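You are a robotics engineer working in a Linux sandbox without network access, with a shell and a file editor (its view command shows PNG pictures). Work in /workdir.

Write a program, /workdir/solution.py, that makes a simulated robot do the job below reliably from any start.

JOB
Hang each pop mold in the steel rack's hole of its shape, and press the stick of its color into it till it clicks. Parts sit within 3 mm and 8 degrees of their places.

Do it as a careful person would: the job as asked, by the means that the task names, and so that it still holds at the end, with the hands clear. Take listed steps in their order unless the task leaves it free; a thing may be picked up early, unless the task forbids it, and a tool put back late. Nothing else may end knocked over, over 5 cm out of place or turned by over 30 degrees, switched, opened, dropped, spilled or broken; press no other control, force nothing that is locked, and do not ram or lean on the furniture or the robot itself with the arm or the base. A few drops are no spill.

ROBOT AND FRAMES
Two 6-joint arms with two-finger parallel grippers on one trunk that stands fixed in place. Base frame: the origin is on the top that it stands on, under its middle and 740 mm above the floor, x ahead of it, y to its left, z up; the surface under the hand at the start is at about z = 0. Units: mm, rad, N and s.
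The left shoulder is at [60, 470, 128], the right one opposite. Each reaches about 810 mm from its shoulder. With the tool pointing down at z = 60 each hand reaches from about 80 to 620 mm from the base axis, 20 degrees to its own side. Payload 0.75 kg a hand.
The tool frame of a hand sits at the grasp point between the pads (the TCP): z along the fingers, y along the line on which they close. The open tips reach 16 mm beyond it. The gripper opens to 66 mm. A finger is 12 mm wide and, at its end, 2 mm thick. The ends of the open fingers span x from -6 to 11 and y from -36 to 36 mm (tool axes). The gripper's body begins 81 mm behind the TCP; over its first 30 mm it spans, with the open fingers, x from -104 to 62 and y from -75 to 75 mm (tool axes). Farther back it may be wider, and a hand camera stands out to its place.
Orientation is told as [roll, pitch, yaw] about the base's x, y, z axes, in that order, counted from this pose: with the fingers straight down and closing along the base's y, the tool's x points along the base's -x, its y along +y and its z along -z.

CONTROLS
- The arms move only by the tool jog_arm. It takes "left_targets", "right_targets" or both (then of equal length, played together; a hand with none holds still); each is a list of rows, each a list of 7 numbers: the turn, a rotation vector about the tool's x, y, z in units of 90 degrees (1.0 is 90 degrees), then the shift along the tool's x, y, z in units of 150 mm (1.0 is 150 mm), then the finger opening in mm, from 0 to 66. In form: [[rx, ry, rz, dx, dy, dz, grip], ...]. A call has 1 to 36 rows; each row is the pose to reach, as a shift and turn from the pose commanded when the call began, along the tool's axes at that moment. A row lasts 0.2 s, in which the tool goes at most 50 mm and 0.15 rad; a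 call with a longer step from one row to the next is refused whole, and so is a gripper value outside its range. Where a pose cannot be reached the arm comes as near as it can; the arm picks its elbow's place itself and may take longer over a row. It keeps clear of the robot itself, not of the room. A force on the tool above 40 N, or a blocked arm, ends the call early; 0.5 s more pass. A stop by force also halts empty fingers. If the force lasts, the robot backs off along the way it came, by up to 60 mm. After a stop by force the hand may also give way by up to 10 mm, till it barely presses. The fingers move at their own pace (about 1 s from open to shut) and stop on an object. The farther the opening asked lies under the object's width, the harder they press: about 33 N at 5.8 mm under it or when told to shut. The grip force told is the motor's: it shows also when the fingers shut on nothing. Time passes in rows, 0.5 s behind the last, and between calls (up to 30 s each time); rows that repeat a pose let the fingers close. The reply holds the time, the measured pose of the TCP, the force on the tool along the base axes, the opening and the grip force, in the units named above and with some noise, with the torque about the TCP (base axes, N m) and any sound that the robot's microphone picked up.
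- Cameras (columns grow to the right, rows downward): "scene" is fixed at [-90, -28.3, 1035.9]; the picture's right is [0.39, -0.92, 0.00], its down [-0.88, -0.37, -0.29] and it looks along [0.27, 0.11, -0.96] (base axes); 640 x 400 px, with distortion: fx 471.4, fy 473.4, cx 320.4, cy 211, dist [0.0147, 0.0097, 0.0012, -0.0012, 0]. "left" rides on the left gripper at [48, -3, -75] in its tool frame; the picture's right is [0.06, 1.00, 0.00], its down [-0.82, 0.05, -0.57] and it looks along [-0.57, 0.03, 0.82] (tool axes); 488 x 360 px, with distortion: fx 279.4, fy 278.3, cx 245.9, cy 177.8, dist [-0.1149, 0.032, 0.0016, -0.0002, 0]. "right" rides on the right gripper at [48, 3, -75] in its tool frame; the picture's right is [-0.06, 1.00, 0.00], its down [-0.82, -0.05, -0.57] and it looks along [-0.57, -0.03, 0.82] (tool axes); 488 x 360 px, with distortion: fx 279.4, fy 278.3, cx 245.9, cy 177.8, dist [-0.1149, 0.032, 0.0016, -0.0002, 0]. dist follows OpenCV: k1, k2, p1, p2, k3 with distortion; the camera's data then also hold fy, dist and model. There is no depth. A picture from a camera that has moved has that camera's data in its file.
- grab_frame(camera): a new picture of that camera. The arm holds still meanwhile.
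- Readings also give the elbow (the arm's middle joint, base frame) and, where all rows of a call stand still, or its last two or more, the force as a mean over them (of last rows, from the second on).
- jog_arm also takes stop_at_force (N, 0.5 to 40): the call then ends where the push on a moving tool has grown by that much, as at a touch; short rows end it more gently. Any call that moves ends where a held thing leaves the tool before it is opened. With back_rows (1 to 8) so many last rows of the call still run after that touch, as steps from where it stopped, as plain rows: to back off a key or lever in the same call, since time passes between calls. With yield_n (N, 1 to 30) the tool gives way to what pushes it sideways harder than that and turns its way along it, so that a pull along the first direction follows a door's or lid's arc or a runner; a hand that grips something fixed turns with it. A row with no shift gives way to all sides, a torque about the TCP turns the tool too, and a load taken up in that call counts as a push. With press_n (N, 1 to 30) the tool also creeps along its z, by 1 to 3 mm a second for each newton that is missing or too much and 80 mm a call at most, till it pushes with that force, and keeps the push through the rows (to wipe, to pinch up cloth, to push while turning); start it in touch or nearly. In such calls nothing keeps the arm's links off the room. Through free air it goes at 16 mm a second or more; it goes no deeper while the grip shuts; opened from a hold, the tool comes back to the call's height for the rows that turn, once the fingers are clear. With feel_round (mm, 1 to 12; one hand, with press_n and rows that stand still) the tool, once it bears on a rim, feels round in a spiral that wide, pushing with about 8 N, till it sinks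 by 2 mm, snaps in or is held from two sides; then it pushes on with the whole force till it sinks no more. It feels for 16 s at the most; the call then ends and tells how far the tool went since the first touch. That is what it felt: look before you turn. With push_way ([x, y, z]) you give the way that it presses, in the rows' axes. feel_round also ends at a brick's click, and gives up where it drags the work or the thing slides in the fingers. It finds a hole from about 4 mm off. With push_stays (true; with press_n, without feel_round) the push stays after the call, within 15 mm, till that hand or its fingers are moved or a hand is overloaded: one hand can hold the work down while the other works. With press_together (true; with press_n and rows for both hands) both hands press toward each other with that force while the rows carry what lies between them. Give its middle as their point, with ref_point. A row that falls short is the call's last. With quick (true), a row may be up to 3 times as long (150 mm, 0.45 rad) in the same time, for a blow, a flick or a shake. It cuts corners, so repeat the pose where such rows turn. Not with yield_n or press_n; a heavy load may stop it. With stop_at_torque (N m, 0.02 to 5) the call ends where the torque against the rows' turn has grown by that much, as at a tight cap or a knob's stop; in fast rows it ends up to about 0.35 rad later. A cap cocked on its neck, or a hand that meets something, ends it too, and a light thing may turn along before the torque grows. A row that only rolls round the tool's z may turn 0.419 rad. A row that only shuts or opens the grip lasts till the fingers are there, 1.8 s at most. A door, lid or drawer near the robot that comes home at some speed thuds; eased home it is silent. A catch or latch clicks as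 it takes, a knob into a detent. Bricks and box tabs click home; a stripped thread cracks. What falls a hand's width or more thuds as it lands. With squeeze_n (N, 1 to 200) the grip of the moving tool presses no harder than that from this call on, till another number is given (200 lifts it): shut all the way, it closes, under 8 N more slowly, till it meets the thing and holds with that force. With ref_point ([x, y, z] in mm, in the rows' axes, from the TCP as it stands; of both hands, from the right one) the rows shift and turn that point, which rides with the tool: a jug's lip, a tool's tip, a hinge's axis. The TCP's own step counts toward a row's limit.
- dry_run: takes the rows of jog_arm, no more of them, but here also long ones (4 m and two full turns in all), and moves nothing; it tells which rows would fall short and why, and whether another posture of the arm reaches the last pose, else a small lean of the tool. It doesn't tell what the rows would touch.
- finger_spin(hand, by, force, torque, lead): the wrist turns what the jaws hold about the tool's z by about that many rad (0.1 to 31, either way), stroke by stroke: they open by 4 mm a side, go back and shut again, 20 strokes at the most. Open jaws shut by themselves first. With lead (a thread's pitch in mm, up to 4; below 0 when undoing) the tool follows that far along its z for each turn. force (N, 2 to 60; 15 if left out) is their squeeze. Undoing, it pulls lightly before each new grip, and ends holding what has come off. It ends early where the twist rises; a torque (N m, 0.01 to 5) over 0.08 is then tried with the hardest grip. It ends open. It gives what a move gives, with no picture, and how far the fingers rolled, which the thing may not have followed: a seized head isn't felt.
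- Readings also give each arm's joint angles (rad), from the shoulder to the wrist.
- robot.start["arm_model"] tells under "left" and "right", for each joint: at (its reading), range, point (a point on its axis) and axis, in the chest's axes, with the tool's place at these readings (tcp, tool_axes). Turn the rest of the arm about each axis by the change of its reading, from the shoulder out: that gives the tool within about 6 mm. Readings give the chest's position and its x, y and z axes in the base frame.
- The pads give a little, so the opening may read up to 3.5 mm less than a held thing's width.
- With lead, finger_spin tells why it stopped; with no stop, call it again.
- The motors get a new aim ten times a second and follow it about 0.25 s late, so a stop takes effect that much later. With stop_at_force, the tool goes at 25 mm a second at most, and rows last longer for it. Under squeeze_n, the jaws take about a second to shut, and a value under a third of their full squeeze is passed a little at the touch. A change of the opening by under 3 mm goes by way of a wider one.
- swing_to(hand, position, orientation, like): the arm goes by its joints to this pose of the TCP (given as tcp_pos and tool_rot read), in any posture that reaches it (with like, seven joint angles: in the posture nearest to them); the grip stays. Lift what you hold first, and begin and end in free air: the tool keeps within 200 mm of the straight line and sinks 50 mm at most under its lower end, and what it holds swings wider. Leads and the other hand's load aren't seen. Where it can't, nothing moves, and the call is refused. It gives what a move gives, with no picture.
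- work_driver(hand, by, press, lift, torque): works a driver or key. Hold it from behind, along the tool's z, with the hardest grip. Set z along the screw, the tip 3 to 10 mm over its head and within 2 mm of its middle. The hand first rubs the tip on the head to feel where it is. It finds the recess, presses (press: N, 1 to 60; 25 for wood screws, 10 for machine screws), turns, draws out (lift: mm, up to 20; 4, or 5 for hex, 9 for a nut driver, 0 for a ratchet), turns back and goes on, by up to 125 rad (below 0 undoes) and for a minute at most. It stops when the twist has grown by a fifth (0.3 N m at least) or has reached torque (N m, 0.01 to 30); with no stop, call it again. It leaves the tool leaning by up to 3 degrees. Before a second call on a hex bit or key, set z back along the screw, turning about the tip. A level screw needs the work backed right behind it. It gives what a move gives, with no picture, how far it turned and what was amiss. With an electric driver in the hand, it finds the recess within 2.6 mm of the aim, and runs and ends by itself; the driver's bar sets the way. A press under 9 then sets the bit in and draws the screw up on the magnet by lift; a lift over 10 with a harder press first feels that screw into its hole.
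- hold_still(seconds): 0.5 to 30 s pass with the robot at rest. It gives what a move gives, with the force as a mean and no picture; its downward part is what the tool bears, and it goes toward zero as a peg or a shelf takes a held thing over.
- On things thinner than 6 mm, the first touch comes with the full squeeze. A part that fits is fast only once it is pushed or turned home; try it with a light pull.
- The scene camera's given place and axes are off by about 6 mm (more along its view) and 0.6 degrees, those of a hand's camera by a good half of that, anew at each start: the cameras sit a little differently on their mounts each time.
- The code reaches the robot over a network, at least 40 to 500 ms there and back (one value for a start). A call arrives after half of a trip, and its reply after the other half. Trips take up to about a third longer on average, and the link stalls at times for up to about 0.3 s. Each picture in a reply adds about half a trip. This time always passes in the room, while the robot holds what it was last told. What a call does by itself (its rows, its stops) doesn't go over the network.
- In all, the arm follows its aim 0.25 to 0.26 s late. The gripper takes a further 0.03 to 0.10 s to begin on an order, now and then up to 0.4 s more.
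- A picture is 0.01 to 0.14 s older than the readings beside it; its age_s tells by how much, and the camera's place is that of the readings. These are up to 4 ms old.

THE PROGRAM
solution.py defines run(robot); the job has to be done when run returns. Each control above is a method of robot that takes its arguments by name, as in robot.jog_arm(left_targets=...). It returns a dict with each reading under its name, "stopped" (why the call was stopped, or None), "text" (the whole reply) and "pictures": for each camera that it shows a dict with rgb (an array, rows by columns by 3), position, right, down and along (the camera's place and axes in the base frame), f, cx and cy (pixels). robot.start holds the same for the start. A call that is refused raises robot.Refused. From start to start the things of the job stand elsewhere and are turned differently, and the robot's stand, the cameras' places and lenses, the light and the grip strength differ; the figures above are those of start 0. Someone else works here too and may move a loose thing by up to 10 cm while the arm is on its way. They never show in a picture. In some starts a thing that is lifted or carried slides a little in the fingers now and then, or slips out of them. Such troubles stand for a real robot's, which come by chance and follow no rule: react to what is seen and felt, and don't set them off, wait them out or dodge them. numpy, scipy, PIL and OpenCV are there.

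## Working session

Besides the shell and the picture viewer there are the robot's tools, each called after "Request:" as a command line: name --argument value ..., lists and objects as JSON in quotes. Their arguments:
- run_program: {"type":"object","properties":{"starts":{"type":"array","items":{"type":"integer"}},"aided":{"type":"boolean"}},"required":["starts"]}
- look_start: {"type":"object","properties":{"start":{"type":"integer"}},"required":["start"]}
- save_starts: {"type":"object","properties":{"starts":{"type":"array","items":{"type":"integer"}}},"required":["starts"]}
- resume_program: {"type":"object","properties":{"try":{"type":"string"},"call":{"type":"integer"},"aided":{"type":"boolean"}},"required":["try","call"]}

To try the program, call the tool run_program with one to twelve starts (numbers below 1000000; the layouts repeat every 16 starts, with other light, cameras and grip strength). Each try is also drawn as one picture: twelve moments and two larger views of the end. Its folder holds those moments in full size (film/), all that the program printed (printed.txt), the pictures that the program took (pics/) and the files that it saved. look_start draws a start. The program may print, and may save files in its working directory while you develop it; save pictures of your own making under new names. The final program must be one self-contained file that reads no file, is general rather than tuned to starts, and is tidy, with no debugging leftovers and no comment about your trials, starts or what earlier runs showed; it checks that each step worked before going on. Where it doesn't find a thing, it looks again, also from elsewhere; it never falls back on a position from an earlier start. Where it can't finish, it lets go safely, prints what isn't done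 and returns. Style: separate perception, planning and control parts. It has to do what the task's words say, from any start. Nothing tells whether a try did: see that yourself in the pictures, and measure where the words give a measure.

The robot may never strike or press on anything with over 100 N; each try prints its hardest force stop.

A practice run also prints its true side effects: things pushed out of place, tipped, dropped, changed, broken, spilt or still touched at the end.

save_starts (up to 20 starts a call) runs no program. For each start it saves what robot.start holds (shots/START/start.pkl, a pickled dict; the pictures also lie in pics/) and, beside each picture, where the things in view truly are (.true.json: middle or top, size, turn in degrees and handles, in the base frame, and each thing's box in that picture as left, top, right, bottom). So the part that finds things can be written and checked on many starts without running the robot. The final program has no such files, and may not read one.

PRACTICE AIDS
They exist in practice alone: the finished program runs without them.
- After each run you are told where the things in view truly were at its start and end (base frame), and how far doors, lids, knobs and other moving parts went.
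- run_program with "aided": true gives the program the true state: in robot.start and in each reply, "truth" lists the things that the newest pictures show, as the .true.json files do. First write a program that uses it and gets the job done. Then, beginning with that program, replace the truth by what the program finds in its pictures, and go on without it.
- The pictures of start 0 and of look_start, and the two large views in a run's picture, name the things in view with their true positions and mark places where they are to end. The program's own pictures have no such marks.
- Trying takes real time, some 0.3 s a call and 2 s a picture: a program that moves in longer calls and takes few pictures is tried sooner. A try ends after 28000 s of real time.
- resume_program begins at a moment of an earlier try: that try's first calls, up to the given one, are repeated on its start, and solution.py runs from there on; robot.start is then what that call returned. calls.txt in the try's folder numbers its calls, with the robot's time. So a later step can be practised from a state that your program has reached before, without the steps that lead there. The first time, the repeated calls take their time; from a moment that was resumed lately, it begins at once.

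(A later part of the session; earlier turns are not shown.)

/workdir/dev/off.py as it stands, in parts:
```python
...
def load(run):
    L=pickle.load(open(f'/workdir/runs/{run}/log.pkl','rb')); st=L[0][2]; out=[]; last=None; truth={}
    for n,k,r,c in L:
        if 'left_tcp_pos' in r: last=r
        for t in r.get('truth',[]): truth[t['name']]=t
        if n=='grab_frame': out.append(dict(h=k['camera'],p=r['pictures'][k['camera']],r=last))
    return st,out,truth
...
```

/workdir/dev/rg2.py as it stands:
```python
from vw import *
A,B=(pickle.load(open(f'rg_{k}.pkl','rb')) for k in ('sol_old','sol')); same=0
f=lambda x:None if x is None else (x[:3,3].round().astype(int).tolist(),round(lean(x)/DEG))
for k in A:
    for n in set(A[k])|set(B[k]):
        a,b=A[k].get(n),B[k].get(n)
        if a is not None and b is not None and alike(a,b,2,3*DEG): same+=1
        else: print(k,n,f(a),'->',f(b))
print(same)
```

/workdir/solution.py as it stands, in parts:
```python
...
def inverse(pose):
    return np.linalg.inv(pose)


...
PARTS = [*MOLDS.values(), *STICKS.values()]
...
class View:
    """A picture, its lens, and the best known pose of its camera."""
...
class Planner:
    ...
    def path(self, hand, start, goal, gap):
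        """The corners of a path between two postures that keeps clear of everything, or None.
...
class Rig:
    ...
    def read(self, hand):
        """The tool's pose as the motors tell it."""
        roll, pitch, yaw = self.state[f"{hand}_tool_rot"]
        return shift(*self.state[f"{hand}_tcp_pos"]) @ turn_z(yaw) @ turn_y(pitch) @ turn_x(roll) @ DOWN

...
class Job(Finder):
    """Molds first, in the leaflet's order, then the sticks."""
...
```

```bash
cd /workdir; cat dev/dbg.py | head -80; ls runs | tail -14; sed -n 236,250p runs/022_start27183/calls.txt | cut -c1-200; awk '$1>=225 && $1<=300' runs/022_start27183/say.txt | cut -c1-200 | head -30; cat src/h_control.py
```

```text
# ---- dev only
import pickle, time, traceback
np.set_printoptions(precision=1, suppress=True, linewidth=250)
LOG = []
JOB = []
VIEWS = []
TRUTH = {}
def trace(*words):
    with open('say.txt', 'a') as f:
        print(len(LOG), *[round(float(w), 2) if isinstance(w, float) else w for w in words], file=f)
        if words[0] == 'SETBACK' and not words[2].startswith(('Setback', 'Impasse')): print(traceback.format_exc(), file=f)
class Tap:
    def __init__(s, robot): s.r = robot; s.start = robot.start; s.Refused = robot.Refused
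    def __getattr__(s, name):
        def call(**k):
            r = getattr(s.r, name)(**k)
            e = dict(r); pics = e.pop('pictures', None)
            if name != 'grab_frame': e.pop('truth', None)
            for t in r.get('truth', []): TRUTH[t['name']] = t
            LOG.append((name, k, e))
            if r.get('heard') or r.get('stopped'): trace('HEARD/STOP', r.get('heard'), r.get('stopped'))
            if name == 'jog_arm' and 'out of reach' in r['text']: trace('REACH', [l for l in r['text'].split('\n') if 'out of reach' in l])
            if name == 'dry_run' and 'every row' not in r['text']: trace('dry', r['text'][:170])
            if name == 'grab_frame' and JOB:
                job = JOB[0]; w = job.world; hand = k['camera']; p = pics[hand]
                tool = None if hand == 'scene' else job.tool(hand)
                VIEWS.append(dict(n=len(LOG), hand=hand, p=p, tool=tool, gap=None if tool is None else job.rig.gap(hand),
                      pose=job.scene_error @ View(p).told if tool is None else tool @ job.calibration.seat(hand), furniture=dict(w.furniture),
                      poses={q.name: x for q, x in w.poses.items()}, measured=[q.name for q in w.measured], placed=[q.name for q in w.placed],
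                      hold=w.hold and (w.hold.hand, w.hold.part.name, w.hold.grasp, w.hold.width)))
            return r
        return call
_init = Worker.__init__
def _logged_init(self, robot):
    _init(self, robot); JOB.append(self)
Worker.__init__ = _logged_init
_run = run
def run(robot):
    t0 = time.time()
    try:
        _run(Tap(robot))
        robot = JOB[0].rig.picture('scene')
    except Exception:
        trace(traceback.format_exc()); print(traceback.format_exc()[-600:])
    finally:
        c = JOB[0].calibration
        pickle.dump(dict(log=LOG, views=VIEWS, errors=c.errors, seats=c.seats, truth=TRUTH, start={k: v for k, v in JOB[0].rig.robot.start.items()}), open('log.pkl', 'wb'))
        trace('real', round(time.time() - t0), 'cpu', round(time.process_time()), 'sim', JOB[0].rig.state['time'], 'placed', len(JOB[0].world.placed))
021_start2010
021_start2011
022_start141421
022_start161803
022_start173205
022_start2012
022_start2013
022_start2014
022_start2015
022_start223606
022_start27183
022_start31416
022_start57721
022_start69314
236 583.0 s jog_arm
237 584.5 s jog_arm
238 585.8 s jog_arm
239 586.2 s grab_frame
240 588.7 s jog_arm
241 595.3 s jog_arm
242 597.5 s jog_arm
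243 598.0 s grab_frame
244 600.2 s dry_run
245 600.7 s dry_run
246 602.6 s jog_arm
247 603.1 s grab_frame
248 606.6 s jog_arm
249 609.4 s jog_arm
250 609.8 s grab_frame
225 pick purple stick right slant 7 tilt 116 11.8 to [  85.  -225.    25.8] 116 False
227   last look [ -5.3   0.4 -46.8  -0.3  -1.4   0.1]
231     adv 0.55 [-0.6 -1.2  0.7] 1.54
233     adv 0.43 [0.2 0.4 0.9] 0.62
235   gripped 10.9
236 HEARD/STOP None stopped in row 13 (right hand): the held thing left the tool; the commanded pose is now the measured one
236 SETBACK purple stick Setback('the right arm was stopped: stopped in row 13 (right hand): the held thing left the tool; the commanded pose is now the measured one')
239   hold 0.0 None
240 SETBACK None Setback('the purple stick is not in the fingers')
243 found purple stick right [ 141.5 -128.    42. ] 60
245 pick purple stick right slant 15 tilt 45 12.6 to [220.8 113.9  92.6] 0 True
247   last look [ 0. -0. -0.  0.  0.  0.]
252     adv 0.28 [ 0.2 -0.1  0.9] 0.64
254     adv 2.3 [-0.1  0.6  1.3] 0.86
256   gripped 0.1
259 SETBACK purple stick Setback('the fingers did not close on the purple stick')
264 found purple stick right [ 149.6 -134.1   43.6] 34
265 dry left hand would fall short: row 15, 16, 17, 18, 19, 20 (row 15: the arm would meet the other arm; short by 8.0 mm and 0.017 rad; another posture of the arm reaches the la
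266 pick purple stick left slant 22 tilt 12 12.6 to [220.8 113.9  92.6] 0 True
270   last look [-0. -0. -0.  0.  0.  0.]
275     adv 0.9 [-0.3  0.7  0.7] 1.01
277     adv 0.48 [-0.1  0.   0.5] 0.3
279   gripped 0.0
282 SETBACK purple stick Setback('the fingers did not close on the purple stick')
292 found purple stick left [ 150.5 -135.7   46.7] 124
293 dry right hand would fall short: row 17, 18, 19, 20, 21, 22, 23 (row 17: the arm would meet the other arm; short by 7.0 mm and 0.017 rad; no clear posture reaches the last po
294 pick purple stick right slant 8 tilt 116 11.8 to [  85.  -225.    25.8] 116 False
298   last look [0. 0. 0. 0. 0. 0.]


# =====================================================================================
# Control: moving the soft arms
# =====================================================================================

class Setback(Exception):
    """A step did not work out. The job looks again and tries anew."""


class Impasse(Setback):
    """A step cannot be done as things stand. The job turns to another part first."""


class Rig:
    """The robot's controls, in terms of postures.

    The joints stick until their aim is some way ahead. So each move leads every joint by that
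    much, and takes the lead back once the joint is there. A joint that has moved comes to rest a
    little off at random, so fine corrections move as few joints as will do.
    """

    STICTION = np.array([4.7, 0.0, 6.5, 1.3, 1.3, 3.2]) * 1e-3
    STICTION_PER_REACH = np.array([0, 2.2e-5, 0, 0, 0, 0])
    SCATTER = 2.5e-3
    JOINT_CHOICES = np.array(list(itertools.product((0, 1), repeat=6)))[1:]
    MARKS = np.array([[0, 0, 0], [0, 0, 60], [25, 0, 30], [-25, 0, 30]], float)
    ROWS = 25

    def __init__(self, robot):
        self.robot, self.state = robot, robot.start
        chest = np.array(self.state["chest position"], float)
        self.arms = {hand: Kinematics(self.state["arm_model"][hand], chest) for hand in HANDS}
        self.opening = {hand: OPEN for hand in HANDS}
        self.clicked = False         # whether a click was heard since this was last reset

    def read(self, hand):
        """The tool's pose as the motors tell it."""
        roll, pitch, yaw = self.state[f"{hand}_tool_rot"]
        return shift(*self.state[f"{hand}_tcp_pos"]) @ turn_z(yaw) @ turn_y(pitch) @ turn_x(roll) @ DOWN

    def joints(self, hand):
        """The joint readings; those reckoned from the tool's pose are the finer ones."""
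        coarse = np.array(self.state[f"{hand}_joint angles"])[Kinematics.JOINTS]
        fine = self.arms[hand].solve(self.read(hand))
        return fine if (np.abs(fine - coarse) < 0.05).all() else coarse

    def gap(self, hand):
        return self.state[f"{hand}_finger_gap"]

    def listen(self, reply):
        self.clicked |= any(word in str(reply.get("heard")) for word in ("snap", "click"))
        return reply

    def picture(self, camera):
        return self.listen(self.robot.grab_frame(camera=camera))["pictures"][camera]

    def rows(self, hand, changes):
        """The robot's rows for changes of the tool's pose, with no jump where they pass a half turn."""
        steps = np.array([to_step(change) for change in changes])
        for before, turn in zip(steps[:, :3], steps[1:, :3]):
            if before @ turn < -4:
                turn *= 1 - 2 * np.pi / np.linalg.norm(turn)
        rows = np.c_[steps / np.repeat([np.pi / 2, 150], 3), np.full(len(steps), self.opening[hand])]
        return {f"{hand}_targets": rows.tolist()}

    def jog(self, hand, changes, **options):
        """Play changes of the tool's pose, each counted from where the call begins."""
        try:
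            self.state = self.listen(self.robot.jog_arm(**self.rows(hand, changes), **options))
        except self.robot.Refused as refusal:
            raise Setback(f"the {hand} arm refused a move: {refusal}") from None
        return self.state

    def allows(self, hand, way):
        """Whether the robot lets the arm come by these postures to the last one, so near its own body."""
        changes = inverse(self.read(hand)) @ self.arms[hand].tool(way)
        try:
            verdict = self.robot.dry_run(**self.rows(hand, changes))["text"]
        except self.robot.Refused:
            return True
        return not ("body" in verdict and f" {len(way)} (" in verdict)

    def play(self, hand, postures):
        """Go through postures, one a row."""
        arm, start = self.arms[hand], self.joints(hand)
        reach = np.linalg.norm((arm.tool(postures[-1])[:3, 3] - arm.shoulder)[:2])
        lead, aims, stiction = np.zeros(6), [], self.STICTION + self.STICTION_PER_REACH * reach
        for step, posture in zip(np.diff([start, *postures], axis=0), postures):
            lead = np.where(np.abs(step) * len(postures) > 5e-4, np.sign(step) * stiction, lead)
            aims.append(posture + lead)
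        tools = arm.tool(np.array([start, *aims, aims[-1], aims[-1], postures[-1]]))
        reply = self.jog(hand, inverse(tools[0]) @ tools[1:])
        if reply["stopped"]:
            raise Setback(f"the {hand} arm was stopped: {reply['stopped']}")
        if "leant on" in reply["text"]:
            raise Setback(f"the {hand} arm touched something")

    def marks(self, hand, q):
        """Where points round the fingertips are, scaled so that a difference's norm is a mean distance.

        Height counts half: parts are taken and put from above.
        """
        return (carry(self.arms[hand].tool(q), self.MARKS) * (0.5, 0.5, 0.25)).reshape(*q.shape[:-1], -1)

    def miss(self, hand, goal):
        return np.linalg.norm(self.marks(hand, goal) - self.marks(hand, self.joints(hand)))

    def follow(self, hand, postures):
        """Go along a path of postures that begins at the present one."""
        for first in range(1, len(postures), self.ROWS):
            stretch = postures[first:first + self.ROWS]
            drift = self.joints(hand) - postures[first - 1]
            fading = np.clip(1 - np.arange(1, len(stretch) + 1) / min(len(stretch), 5), 0, 1)
            self.play(hand, stretch + drift * fading[:, None])
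            if self.miss(hand, stretch[-1]) > 30:
                raise Setback(f"the {hand} arm fell short")

    def settle(self, hand, goal, tolerance):
        """Nudge the arm onto a nearby posture. It gives up before the nudges add up to a push."""
        nudged = 0
        for _ in range(6):
            now = self.joints(hand)
            error = self.marks(hand, goal) - self.marks(hand, now)
            if np.linalg.norm(error) < tolerance or np.linalg.norm(nudged) > 3.5:
                return
            slopes = (self.marks(hand, now + 1e-3 * np.eye(6)) - self.marks(hand, now)).T / 1e-3
            choices = slopes * self.JOINT_CHOICES[:, None]
            steps = np.linalg.pinv(choices, rcond=1e-2) @ error
            expected = ((steps @ slopes.T - error) ** 2).sum(1) + ((choices * self.SCATTER) ** 2).sum((1, 2))
            self.play(hand, np.linspace(now, now + steps[expected.argmin()], int(np.linalg.norm(error) / 10) + 2)[1:])
            nudged = nudged + slopes @ steps[expected.argmin()] - (self.marks(hand, self.joints(hand))
                                                                   - self.marks(hand, now))

    def push(self, hand, force, **options):
        """Press straight down with that force."""
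        self.jog(hand, [np.eye(4)] * 7, press_n=force, push_way=(-self.read(hand)[2, :3]).tolist(), **options)

    def grip(self, hand, opening):
        """Move the fingers and wait till they rest."""
        self.opening[hand] = float(np.clip(opening, 0, OPEN))
        for _ in range(3):
            before = self.gap(hand)
            if abs(before - self.opening[hand]) < 1.5 and opening > 0:
                break
            self.jog(hand, [np.eye(4)] * 2)
            if abs(self.gap(hand) - before) < 0.5:
                break
```

```bash
cd /workdir; cat dev/build.py; cat src/d_calibration.py | sed -n 1,60p; cat dev/vw.py | head -40; cat dev/rg.out
```

```text
import ast,glob,sys
txt=''.join(open(f).read() for f in sorted(glob.glob('/workdir/src/*.py')))
open('/workdir/dev/sol.py','w').write(txt)
def stripped(txt):
    lines=txt.split('\n'); drop=set()
    for n in ast.walk(ast.parse(txt)):
        if isinstance(n,ast.FunctionDef) and n.name=='trace': drop|=set(range(n.lineno-1,n.end_lineno+2))
        if isinstance(n,ast.Expr) and isinstance(n.value,ast.Call) and getattr(n.value.func,'id','')=='trace': drop|=set(range(n.lineno-1,n.end_lineno))
    out='\n'.join(l for i,l in enumerate(lines) if i not in drop); ast.parse(out); assert 'trace' not in out
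    return out
if len(sys.argv)>1:
    open('/workdir/solution.py','w').write(stripped(txt) if sys.argv[1]=='final' else txt+''.join(open('/workdir/dev/'+a).read() for a in sys.argv[1:]))


# =====================================================================================
# Perception: calibrating the arms on the rack
# =====================================================================================

class Calibration:
    """What the motors' readings miss: each joint's zero and each hand camera's seat.

    Both are solved from sightings of the rack and of the fingers, together with the rack's pose.
    An arm's errors are six joint zeros, six for its camera's seat and six for its foot.
    """

    SPREAD = np.r_[np.array([0.6, 0.45, 0.35, 3, 2, 2.5]) * DEG, [0.3 * DEG] * 3, 2, 2, 4,
                   np.array([0.4, 0.4, 0.1]) * DEG, 1, 1, 1]
    RACK_JITTER = np.diag(np.r_[np.array([0.45, 0.15, 0.1]) * DEG, 0.25, 0.25, 0.5] ** 2)
    FINGER_JITTER = np.diag(np.r_[[0.15 * DEG] * 3, 0.4, 0.4, 0.8] ** 2)

    def __init__(self, arms, seats):
        self.arms, self.seats = arms, seats
        self.errors = {hand: np.zeros(len(self.SPREAD)) for hand in HANDS}
        self.finger_sightings, self.rack_sightings, self.racks = [], [], []

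    def links(self, hand, q, errors=None):
        """The true frames of the upper arm, the forearm and the tool for joint readings."""
        errors = self.errors[hand] if errors is None else errors
        foot = self._foot(hand, errors)
        return [foot @ link for link in self.arms[hand].links(q + errors[:6])]

    def _foot(self, hand, errors):
        place = shift(*self.arms[hand].shoulder[:2], 0)
        return place @ to_pose(errors[12:]) @ inverse(place)

    def tool(self, hand, q):
        return self.links(hand, q)[2]

    def seat(self, hand):
        """The camera's true pose in the tool's frame."""
        return self.seats[hand] @ to_pose(self.errors[hand][6:12])

    def joints(self, hand, tool):
        """The joint readings at which the tool truly has these poses."""
        errors = self.errors[hand]
        return self.arms[hand].solve(inverse(self._foot(hand, errors)) @ tool) - errors[:6]

    @property
    def rack(self):
        x, y, angle = self.racks[-1]
        return shift(x, y, RACK_TOP) @ turn_z(angle)

    def rack_stands_at(self, pose):
        """Begin a new account of the rack's pose: it was first found, or has been moved."""
        self.racks.append(np.array([pose[0, 3], pose[1, 3], heading(pose[:3, 0])]))

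    @staticmethod
    def _whitener(information, jitter):
        spread = np.linalg.inv(information + np.diag([10.0] * 3 + [1e-3] * 3)) + jitter
        return np.linalg.inv(np.linalg.cholesky(spread))

    def add_fingers(self, hand, camera, fit):
# offline: rebuild logged views and worlds
from off import *
BY={p.name:p for p in PARTS}
def log(run): return pickle.load(open(f'/workdir/runs/{run}/log.pkl','rb'))
def rebuild(e):
    v=View(e['p'],e['pose']); w=World()
    if e['hand']!='scene': v.screens=[(e['tool'],s,2.0) for s in finger_solids(e['gap'])]
    w.furniture=dict(e['furniture']); w.poses={BY[n]:x for n,x in e['poses'].items()}; w.measured={BY[n] for n in e['measured']}; w.placed={BY[n] for n in e['placed']}
    if e['hold']:
        h,n,g,wd=e['hold']; w.hold=Hold(h,BY[n],g,wd)
        if h==e['hand']: v.load=(e['tool']@inverse(g),BY[n].solids)
    return v,w
def draw(im,v,part,pose,s,c=(255,255,255)):
    e=part_edges(v,part,pose,2.0); px=v.project(e.points,pose); dots(im,px[v.inside(px)],s,c,0)
def picture(e,s=1.3,known=True):
    v,w=rebuild(e); im=show(v,s)
    if known:
        for p,x in w.poses.items():
            if carry(inverse(v.pose),x[None,:3,3])[0,2]>30: draw(im,v,p,x,s)
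        if v.load: draw(im,v,w.hold.part,v.load[0],s,(0,255,255))
    cv2.putText(im,f"{e['n']} {e['hand']}",(4,16),0,0.55,(0,0,255),2); return im
if __name__=='__main__':
    d=log(sys.argv[1]); V={e['n']:e for e in d['views']}; ns=[int(a) for a in sys.argv[2:]]
    ims=[picture(V[min(V,key=lambda k:abs(k-n))],1.3 if len(ns)<=4 else 0.87) for n in ns]
    ims=[cv2.resize(i,ims[0].shape[1::-1]) for i in ims]
    cv2.imwrite('/workdir/view/a.png',grid(ims,2 if len(ns)<=4 else 3))
```

```bash
cd /workdir/dev; cat > mk_res.py <<'E'
# make res.py: restores the job's state from a logged try, for resume_program
import sys,pickle,base64,numpy as np
run,n=sys.argv[1],int(sys.argv[2])
d=pickle.load(open(f'/workdir/runs/{run}/log.pkl','rb'))
e=min((e for e in d['views'] if e['n']>=n),key=lambda e:e['n'])
L=lambda x:np.asarray(x).tolist()
st=dict(errors={k:L(v) for k,v in d['errors'].items()},seats={k:L(v) for k,v in d['seats'].items()},
        furniture={k:L(v) for k,v in e['furniture'].items()},poses={k:L(v) for k,v in e['poses'].items()},measured=e['measured'],placed=e['placed'],
        arm_model=d['start']['arm_model'],chest=L(d['start']['chest position']))
sc=next(v for v in d['views'][::-1] if v['hand']=='scene')
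sys.path.insert(0,'.'); import sol
st['scene_error']=L(sc['pose']@sol.inverse(sol.View(sc['p']).told))
print(e['n'],e['placed'],e['hold'] and e['hold'][:2])
open('res.py','w').write('''
ST=%r
from numpy import array
_run2=run
def run(robot):
    class R:
        def __init__(s):
            s.Refused=robot.Refused; s.start=dict(robot.start)
            pics={}
            for c in ('left','right','scene'): pics.update(robot.grab_frame(camera=c)['pictures'])
            s.start.update(robot.hold_still(seconds=0.5)); s.start['pictures']=pics
            s.start['arm_model']=ST['arm_model']; s.start['chest position']=ST['chest']
        def __getattr__(s,n): return getattr(robot,n)
    def restore(self):
        BY={p.name:p for p in PARTS}; w=self.world
        self.calibration.errors={k:array(v) for k,v in ST['errors'].items()}; self.calibration.seats={k:array(v) for k,v in ST['seats'].items()}
        self.scene_error=array(ST['scene_error']); w.furniture={k:array(v) for k,v in ST['furniture'].items()}
        w.poses={BY[k]:array(v) for k,v in ST['poses'].items()}; w.measured={BY[k] for k in ST['measured']}; w.placed={BY[k] for k in ST['placed']}
        self.clicked={p for p in w.placed if isinstance(p,Stick)}
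    Job.get_to_know_room=restore
    _run2(R())
'''%st)
E
python3 mk_res.py 022_start27183 243; grep -c array res.py; cd ..; python3 dev/build.py dbg.py res.py; python3 -c "import ast;ast.parse(open('/workdir/solution.py').read())"; grep -o "'arm_model.\{300\}" solution.py | head -1
```

```text
243 ['yellow mold', 'purple mold', 'red mold', 'green mold', 'orange mold'] None
4
'arm_model': {'left': {'at': [0.90687, 0.29828, 0.0, 1.16937, 0.00052, 1.69559, 0.90234], 'range': [[-3.05433, 3.05433], [-1.81514, 1.22173], [0.0, 0.0], [0.03491, 3.10669], [-3.05433, 3.05433], [-1.8326, 2.19911], [-3.05433, 3.05433]], 'point': [[60.0, 470.0, -48.0], [60.0, 470.0, 0.0], [60.0, 470.0, 0.0], [
```

Request:
resume_program --try "022_start27183" --call 242 --aided true

```text
start 27183: the program ran to its end; ended at 1622 s after 463 calls; force stops 0; side effects: none; picture: runs/023_start27183/film.png
truly, at the start (base frame, mm): steel mold rack middle [227.0, -17.0, 36.0], turned -90.0 degrees; red pop mold middle [59.0, 255.0, 41.0], turned 83.0 degrees; yellow pop mold middle [261.0, 217.0, 41.0], turned 102.0 degrees; green pop mold middle [346.0, 325.0, 41.0], turned 56.0 degrees; purple pop mold middle [354.0, 160.0, 41.0], turned 151.0 degrees; orange pop mold middle [239.0, 511.0, 41.0], turned -119.0 degrees; red pop stick middle [430.0, -190.0, 27.0], turned 154.0 degrees; yellow pop stick middle [282.0, -465.0, 27.0], turned 106.0 degrees; green pop stick middle [410.0, -34.0, 27.0], turned 82.0 degrees; purple pop stick middle [153.0, -143.0, 27.0], turned -154.0 degrees; orange pop stick middle [456.0, -85.0, 27.0], turned 80.0 degrees; drying block middle [245.0, -305.0, 26.0], turned -90.0 degrees; ice pop leaflet middle [599.0, -86.0, 133.0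], turned -103.0 degrees
truly, at the end (base frame, mm): steel mold rack middle [227.0, -17.0, 36.0], turned -90.0 degrees; red pop mold middle [227.0, 46.0, 49.0], turned 93.0 degrees; yellow pop mold middle [227.0, -144.0, 49.0], turned -90.0 degrees; green pop mold middle [227.0, -81.0, 49.0], turned 91.0 degrees; purple pop mold middle [226.0, 110.0, 49.0], turned 151.0 degrees; orange pop mold middle [226.0, -16.0, 49.0], turned 150.0 degrees; red pop stick middle [227.0, 46.0, 88.0], turned -90.0 degrees; yellow pop stick middle [227.0, -144.0, 88.0], turned 91.0 degrees; green pop stick middle [227.0, -81.0, 88.0], turned 90.0 degrees; purple pop stick middle [226.0, 110.0, 88.0], turned -90.0 degrees; orange pop stick middle [226.0, -16.0, 88.0], turned 91.0 degrees; drying block middle [245.0, -305.0, 26.0], turned -90.0 degrees
```

```bash
cd /workdir; head -50 runs/023_start27183/say.txt | cut -c1-170; cat runs/023_start27183/printed.txt; cat dev/rg.out; cd dev; python3 rg2.py
```

```text
2 found purple stick right [ 142.5 -129.2   45. ] 180
4 pick purple stick right slant 32 tilt 148 11.8 to [370.  105.   25.8] 116 False
6   last look [-0.   0.1 -3.9  0.4  1.  -0.6]
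10     adv 0.28 [-0.7  0.5  0.9] 0.99
13     adv -0.9 [-0.7 -0.   1.2] 0.93
15   gripped 10.9
17   hold 10.9 [-0.6  0.2  1.2  0.4  0.1  0.3]
18 put purple stick [370.  105.   25.8] False
21   hold 10.9 [-0.   0.5 -0.1 -0.2 -0.  -0.2]
23     adv -0.78 [-0.   0.1 -0.8] 0.44
25     adv 0.24 [ 0.1  0.2 -2.3] 1.19
27     adv 1.93 [-0.1  0.6  0.6] 0.7
33 found purple stick left [369.8 105.8  26.8] 118
35 pick purple stick left slant 22 tilt 96 21.6 to [130.  255.   23.9] 63 False
38   last look [  0.5  -4.  161.8   0.2   0.4  -0. ]
42     adv 0.35 [-0.6 -1.1  0.9] 1.49
44     adv -0.58 [-0.3  0.  -0.2] 0.52
46   gripped 20.9
48   hold 20.9 [ 0.   2.1 -0.2 -1.7  0.  -0. ]
49 put purple stick [190.  300.   23.9] False
51   hold 20.9 [ 0.   0.1 -0.1  0.1 -0.  -0.1]
53     adv -0.36 [ 0.1  0.2 -0.4] 0.27
54     adv -0.13 [ 0.   0.7 -0.1] 0.77
57     adv 0.85 [ 0.2 -0.9 -0.4] 0.84
62 found purple stick left [190.2 299.3  24.7] 61
64 pick purple stick left slant 41 tilt 20 21.6 to [220.8 113.9  92.6] 0 True
67   last look [-1.8  0.4  1.2 -0.4 -0.2  0.9]
71     adv -0.04 [-1.6 -0.2  0.8] 1.59
72     adv 0.75 [0.5 0.2 0.6] 0.75
74   gripped 20.6
76   hold 20.6 [-0.6  0.4  0.2 -0.3 -0.1  0.6]
77 put purple stick [220.8 113.9  92.6] True
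79   home seen True [222.2 114.2  91.7]
81   hold 20.6 [-0.  -0.4  0.   0.2  0.  -0.1]
83     adv 0.51 [0.3 0.4 0.5] 0.52
84     adv -1.59 [-0.2  0.7 -1.6] 1.26
86     adv 1.37 [-0.2 -0.7  1.1] 0.92
93     adv -0.4 [-0.3  0.1 -0.8] 0.57
94   pre-press [0.3 0.9 1.6] [0.2, 4.0, -2.0]
95 HEARD/STOP snap None
95   press 8 False [ 1.3 -1.7 -0.8] [-1.4, 1.3, 11.1] snap None
96   eased [ 1.1 -1.5 -0.6] [-0.3, 1.1, 1.7]
101 seated purple stick left [1.4 0.  0.1 1.4]
104 found red stick right [ 432.2 -181.9   25.2] 117
106 pick red stick right slant 9 tilt 108 21.6 to [  40.  -180.    23.9] 63 False
109   last look [ 0.1 -0.1  2.3  0.4  0.4 -1.2]
113     adv 0.4 [-0.5  0.2  0.4] 0.57
114     adv -0.33 [ 0.9  0.2 -0.4] 0.97
116   gripped 20.9
118   hold 20.9 [ 0.1  0.6  0.2 -0.   0.3 -0.2]
sol 203 488.374432174
272
```

```bash
cd /workdir; python3 dev/build.py final; python3 dev/names.py solution.py; wc solution.py; sed -n 1,60p solution.py; grep -n -i -E "open\(|pickle|truth|print\(|debug|start [0-9]|trial" solution.py | cut -c1-160 | head -40
```

```text
unused local normals in polygon
unused local tip in finger_solids
unused local knuckle in finger_solids
unused local odds in __init__
unused local hue in __init__
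unused local key in genexpr
unused local edges in find_filled_rack
unused local k in find_leaflet
unused local x in find_table_edge
unused local foot in links
unused local score in turned_by_handle
unused local pose in survey_furniture
unused local fresh in survey_from_afar
unused local own in survey_from_afar
unused local own in survey_closely
unused local fit in survey_closely
unused local way in measure
unused local points in grasps_of
unused local side in _detours
unused local inward in above
unused local chest in __init__
unused globals ['run']
unused methods []
unknown attrs ['Refused', 'T', 'add', 'all', 'any', 'append', 'argmax', 'argmin', 'astype', 'clear', 'discard', 'dry_run', 'equations', 'get', 'grab_frame', 'index', 'items', 'jog_arm', 'max', 'mean', 'min', 'pop', 'ravel', 'remove', 'reshape', 'shape', 'sort', 'sum', 'suppress', 'tolist', 'update', 'values', 'x']
  2439  14404 121492 solution.py
"""Hang five pop molds in their rack and press each mold's stick home.

The program has five parts:
  geometry    rigid poses, the arms' kinematics, the shapes of the things
  perception  finds the things in pictures and calibrates the arms on the rack
  planning    chooses grasps, places and paths that touch nothing
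  control     moves the soft arms along those paths
  job         the steps of the task, each one checked before the next

Units are mm and rad. A pose is a 4 x 4 matrix, in the base frame unless said otherwise.
"""
import contextlib
import copy
import itertools
from dataclasses import dataclass, field

import cv2
import numpy as np
from scipy.optimize import least_squares
from scipy.spatial import ConvexHull
from scipy.spatial.transform import Rotation

HANDS = ("left", "right")
DEG = np.pi / 180


# =====================================================================================
# Geometry: poses
# =====================================================================================

def _turn_about(axis, angle):
    angle = np.asarray(angle, float)
    i, j = (axis + 1) % 3, (axis + 2) % 3
    out = np.zeros(angle.shape + (4, 4))
    out[..., axis, axis] = out[..., 3, 3] = 1
    out[..., i, i] = out[..., j, j] = np.cos(angle)
    out[..., j, i] = np.sin(angle)
    out[..., i, j] = -np.sin(angle)
    return out


def turn_x(angle):
    return _turn_about(0, angle)


def turn_y(angle):
    return _turn_about(1, angle)


def turn_z(angle):
    return _turn_about(2, angle)


def shift(x, y, z):
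    x, y, z = np.broadcast_arrays(x, y, z)
    out = np.tile(np.eye(4), x.shape + (1, 1))
    out[..., :3, 3] = np.stack([x, y, z], -1)
    return out


564:        def misfit(trial):
565:            return np.r_[((view.project(edges.points, trial) - found) * normals).sum(1), prior(trial)]
650:    def model(trial):
651:        return edges[view.unscreened(edges.points, trial, screens)]
697:    fit = max(fits, key=lambda trial: trial.quality + molds_seen(trial.pose) / len(colours), default=None)
904:    def model(trial):
905:        edges = part_edges(view, part, trial, spacing)
906:        covered = sample(foreign, view.project(edges.points, trial)[None])[0] > 0.5
907:        return edges[view.unscreened(edges.points, trial, screens) & ~covered]
918:        return lambda trial: np.r_[loose(trial), trial[:2, 2] / (0.15 * DEG)]
920:    def lows(trial):
921:        heights = [(solid.corners @ trial[2, :3]).min() + trial[2, 3] for solid in part.solids]
926:    return lambda trial: np.r_[loose(trial), (lows(trial) - top) / 2.5, np.diff(lows(trial)) / 0.15]
939:    rough = [fit_part(view, part, trial, near(trial, (DEG, DEG, 8 * DEG), 15), (10, 7, 4), screens)
940:             for guess in guesses for trial in guess @ turn_z(part.rolls)]
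1037:    def merit(trial):
1039:        return trial.support * trial.quality / (1 + min(apart(trial.pose, expected)[1] / (35 * DEG), 0.25))
1283:            fit = max([fit, *fits], key=lambda trial: trial.support)
1297:            fit = max(fit, anew, key=lambda trial: trial.support)
2429:                print(f"Not done: the {part.name} was not seen in its place{reason}.")
2437:        print(f"Stopped early: {mishap}.")
```

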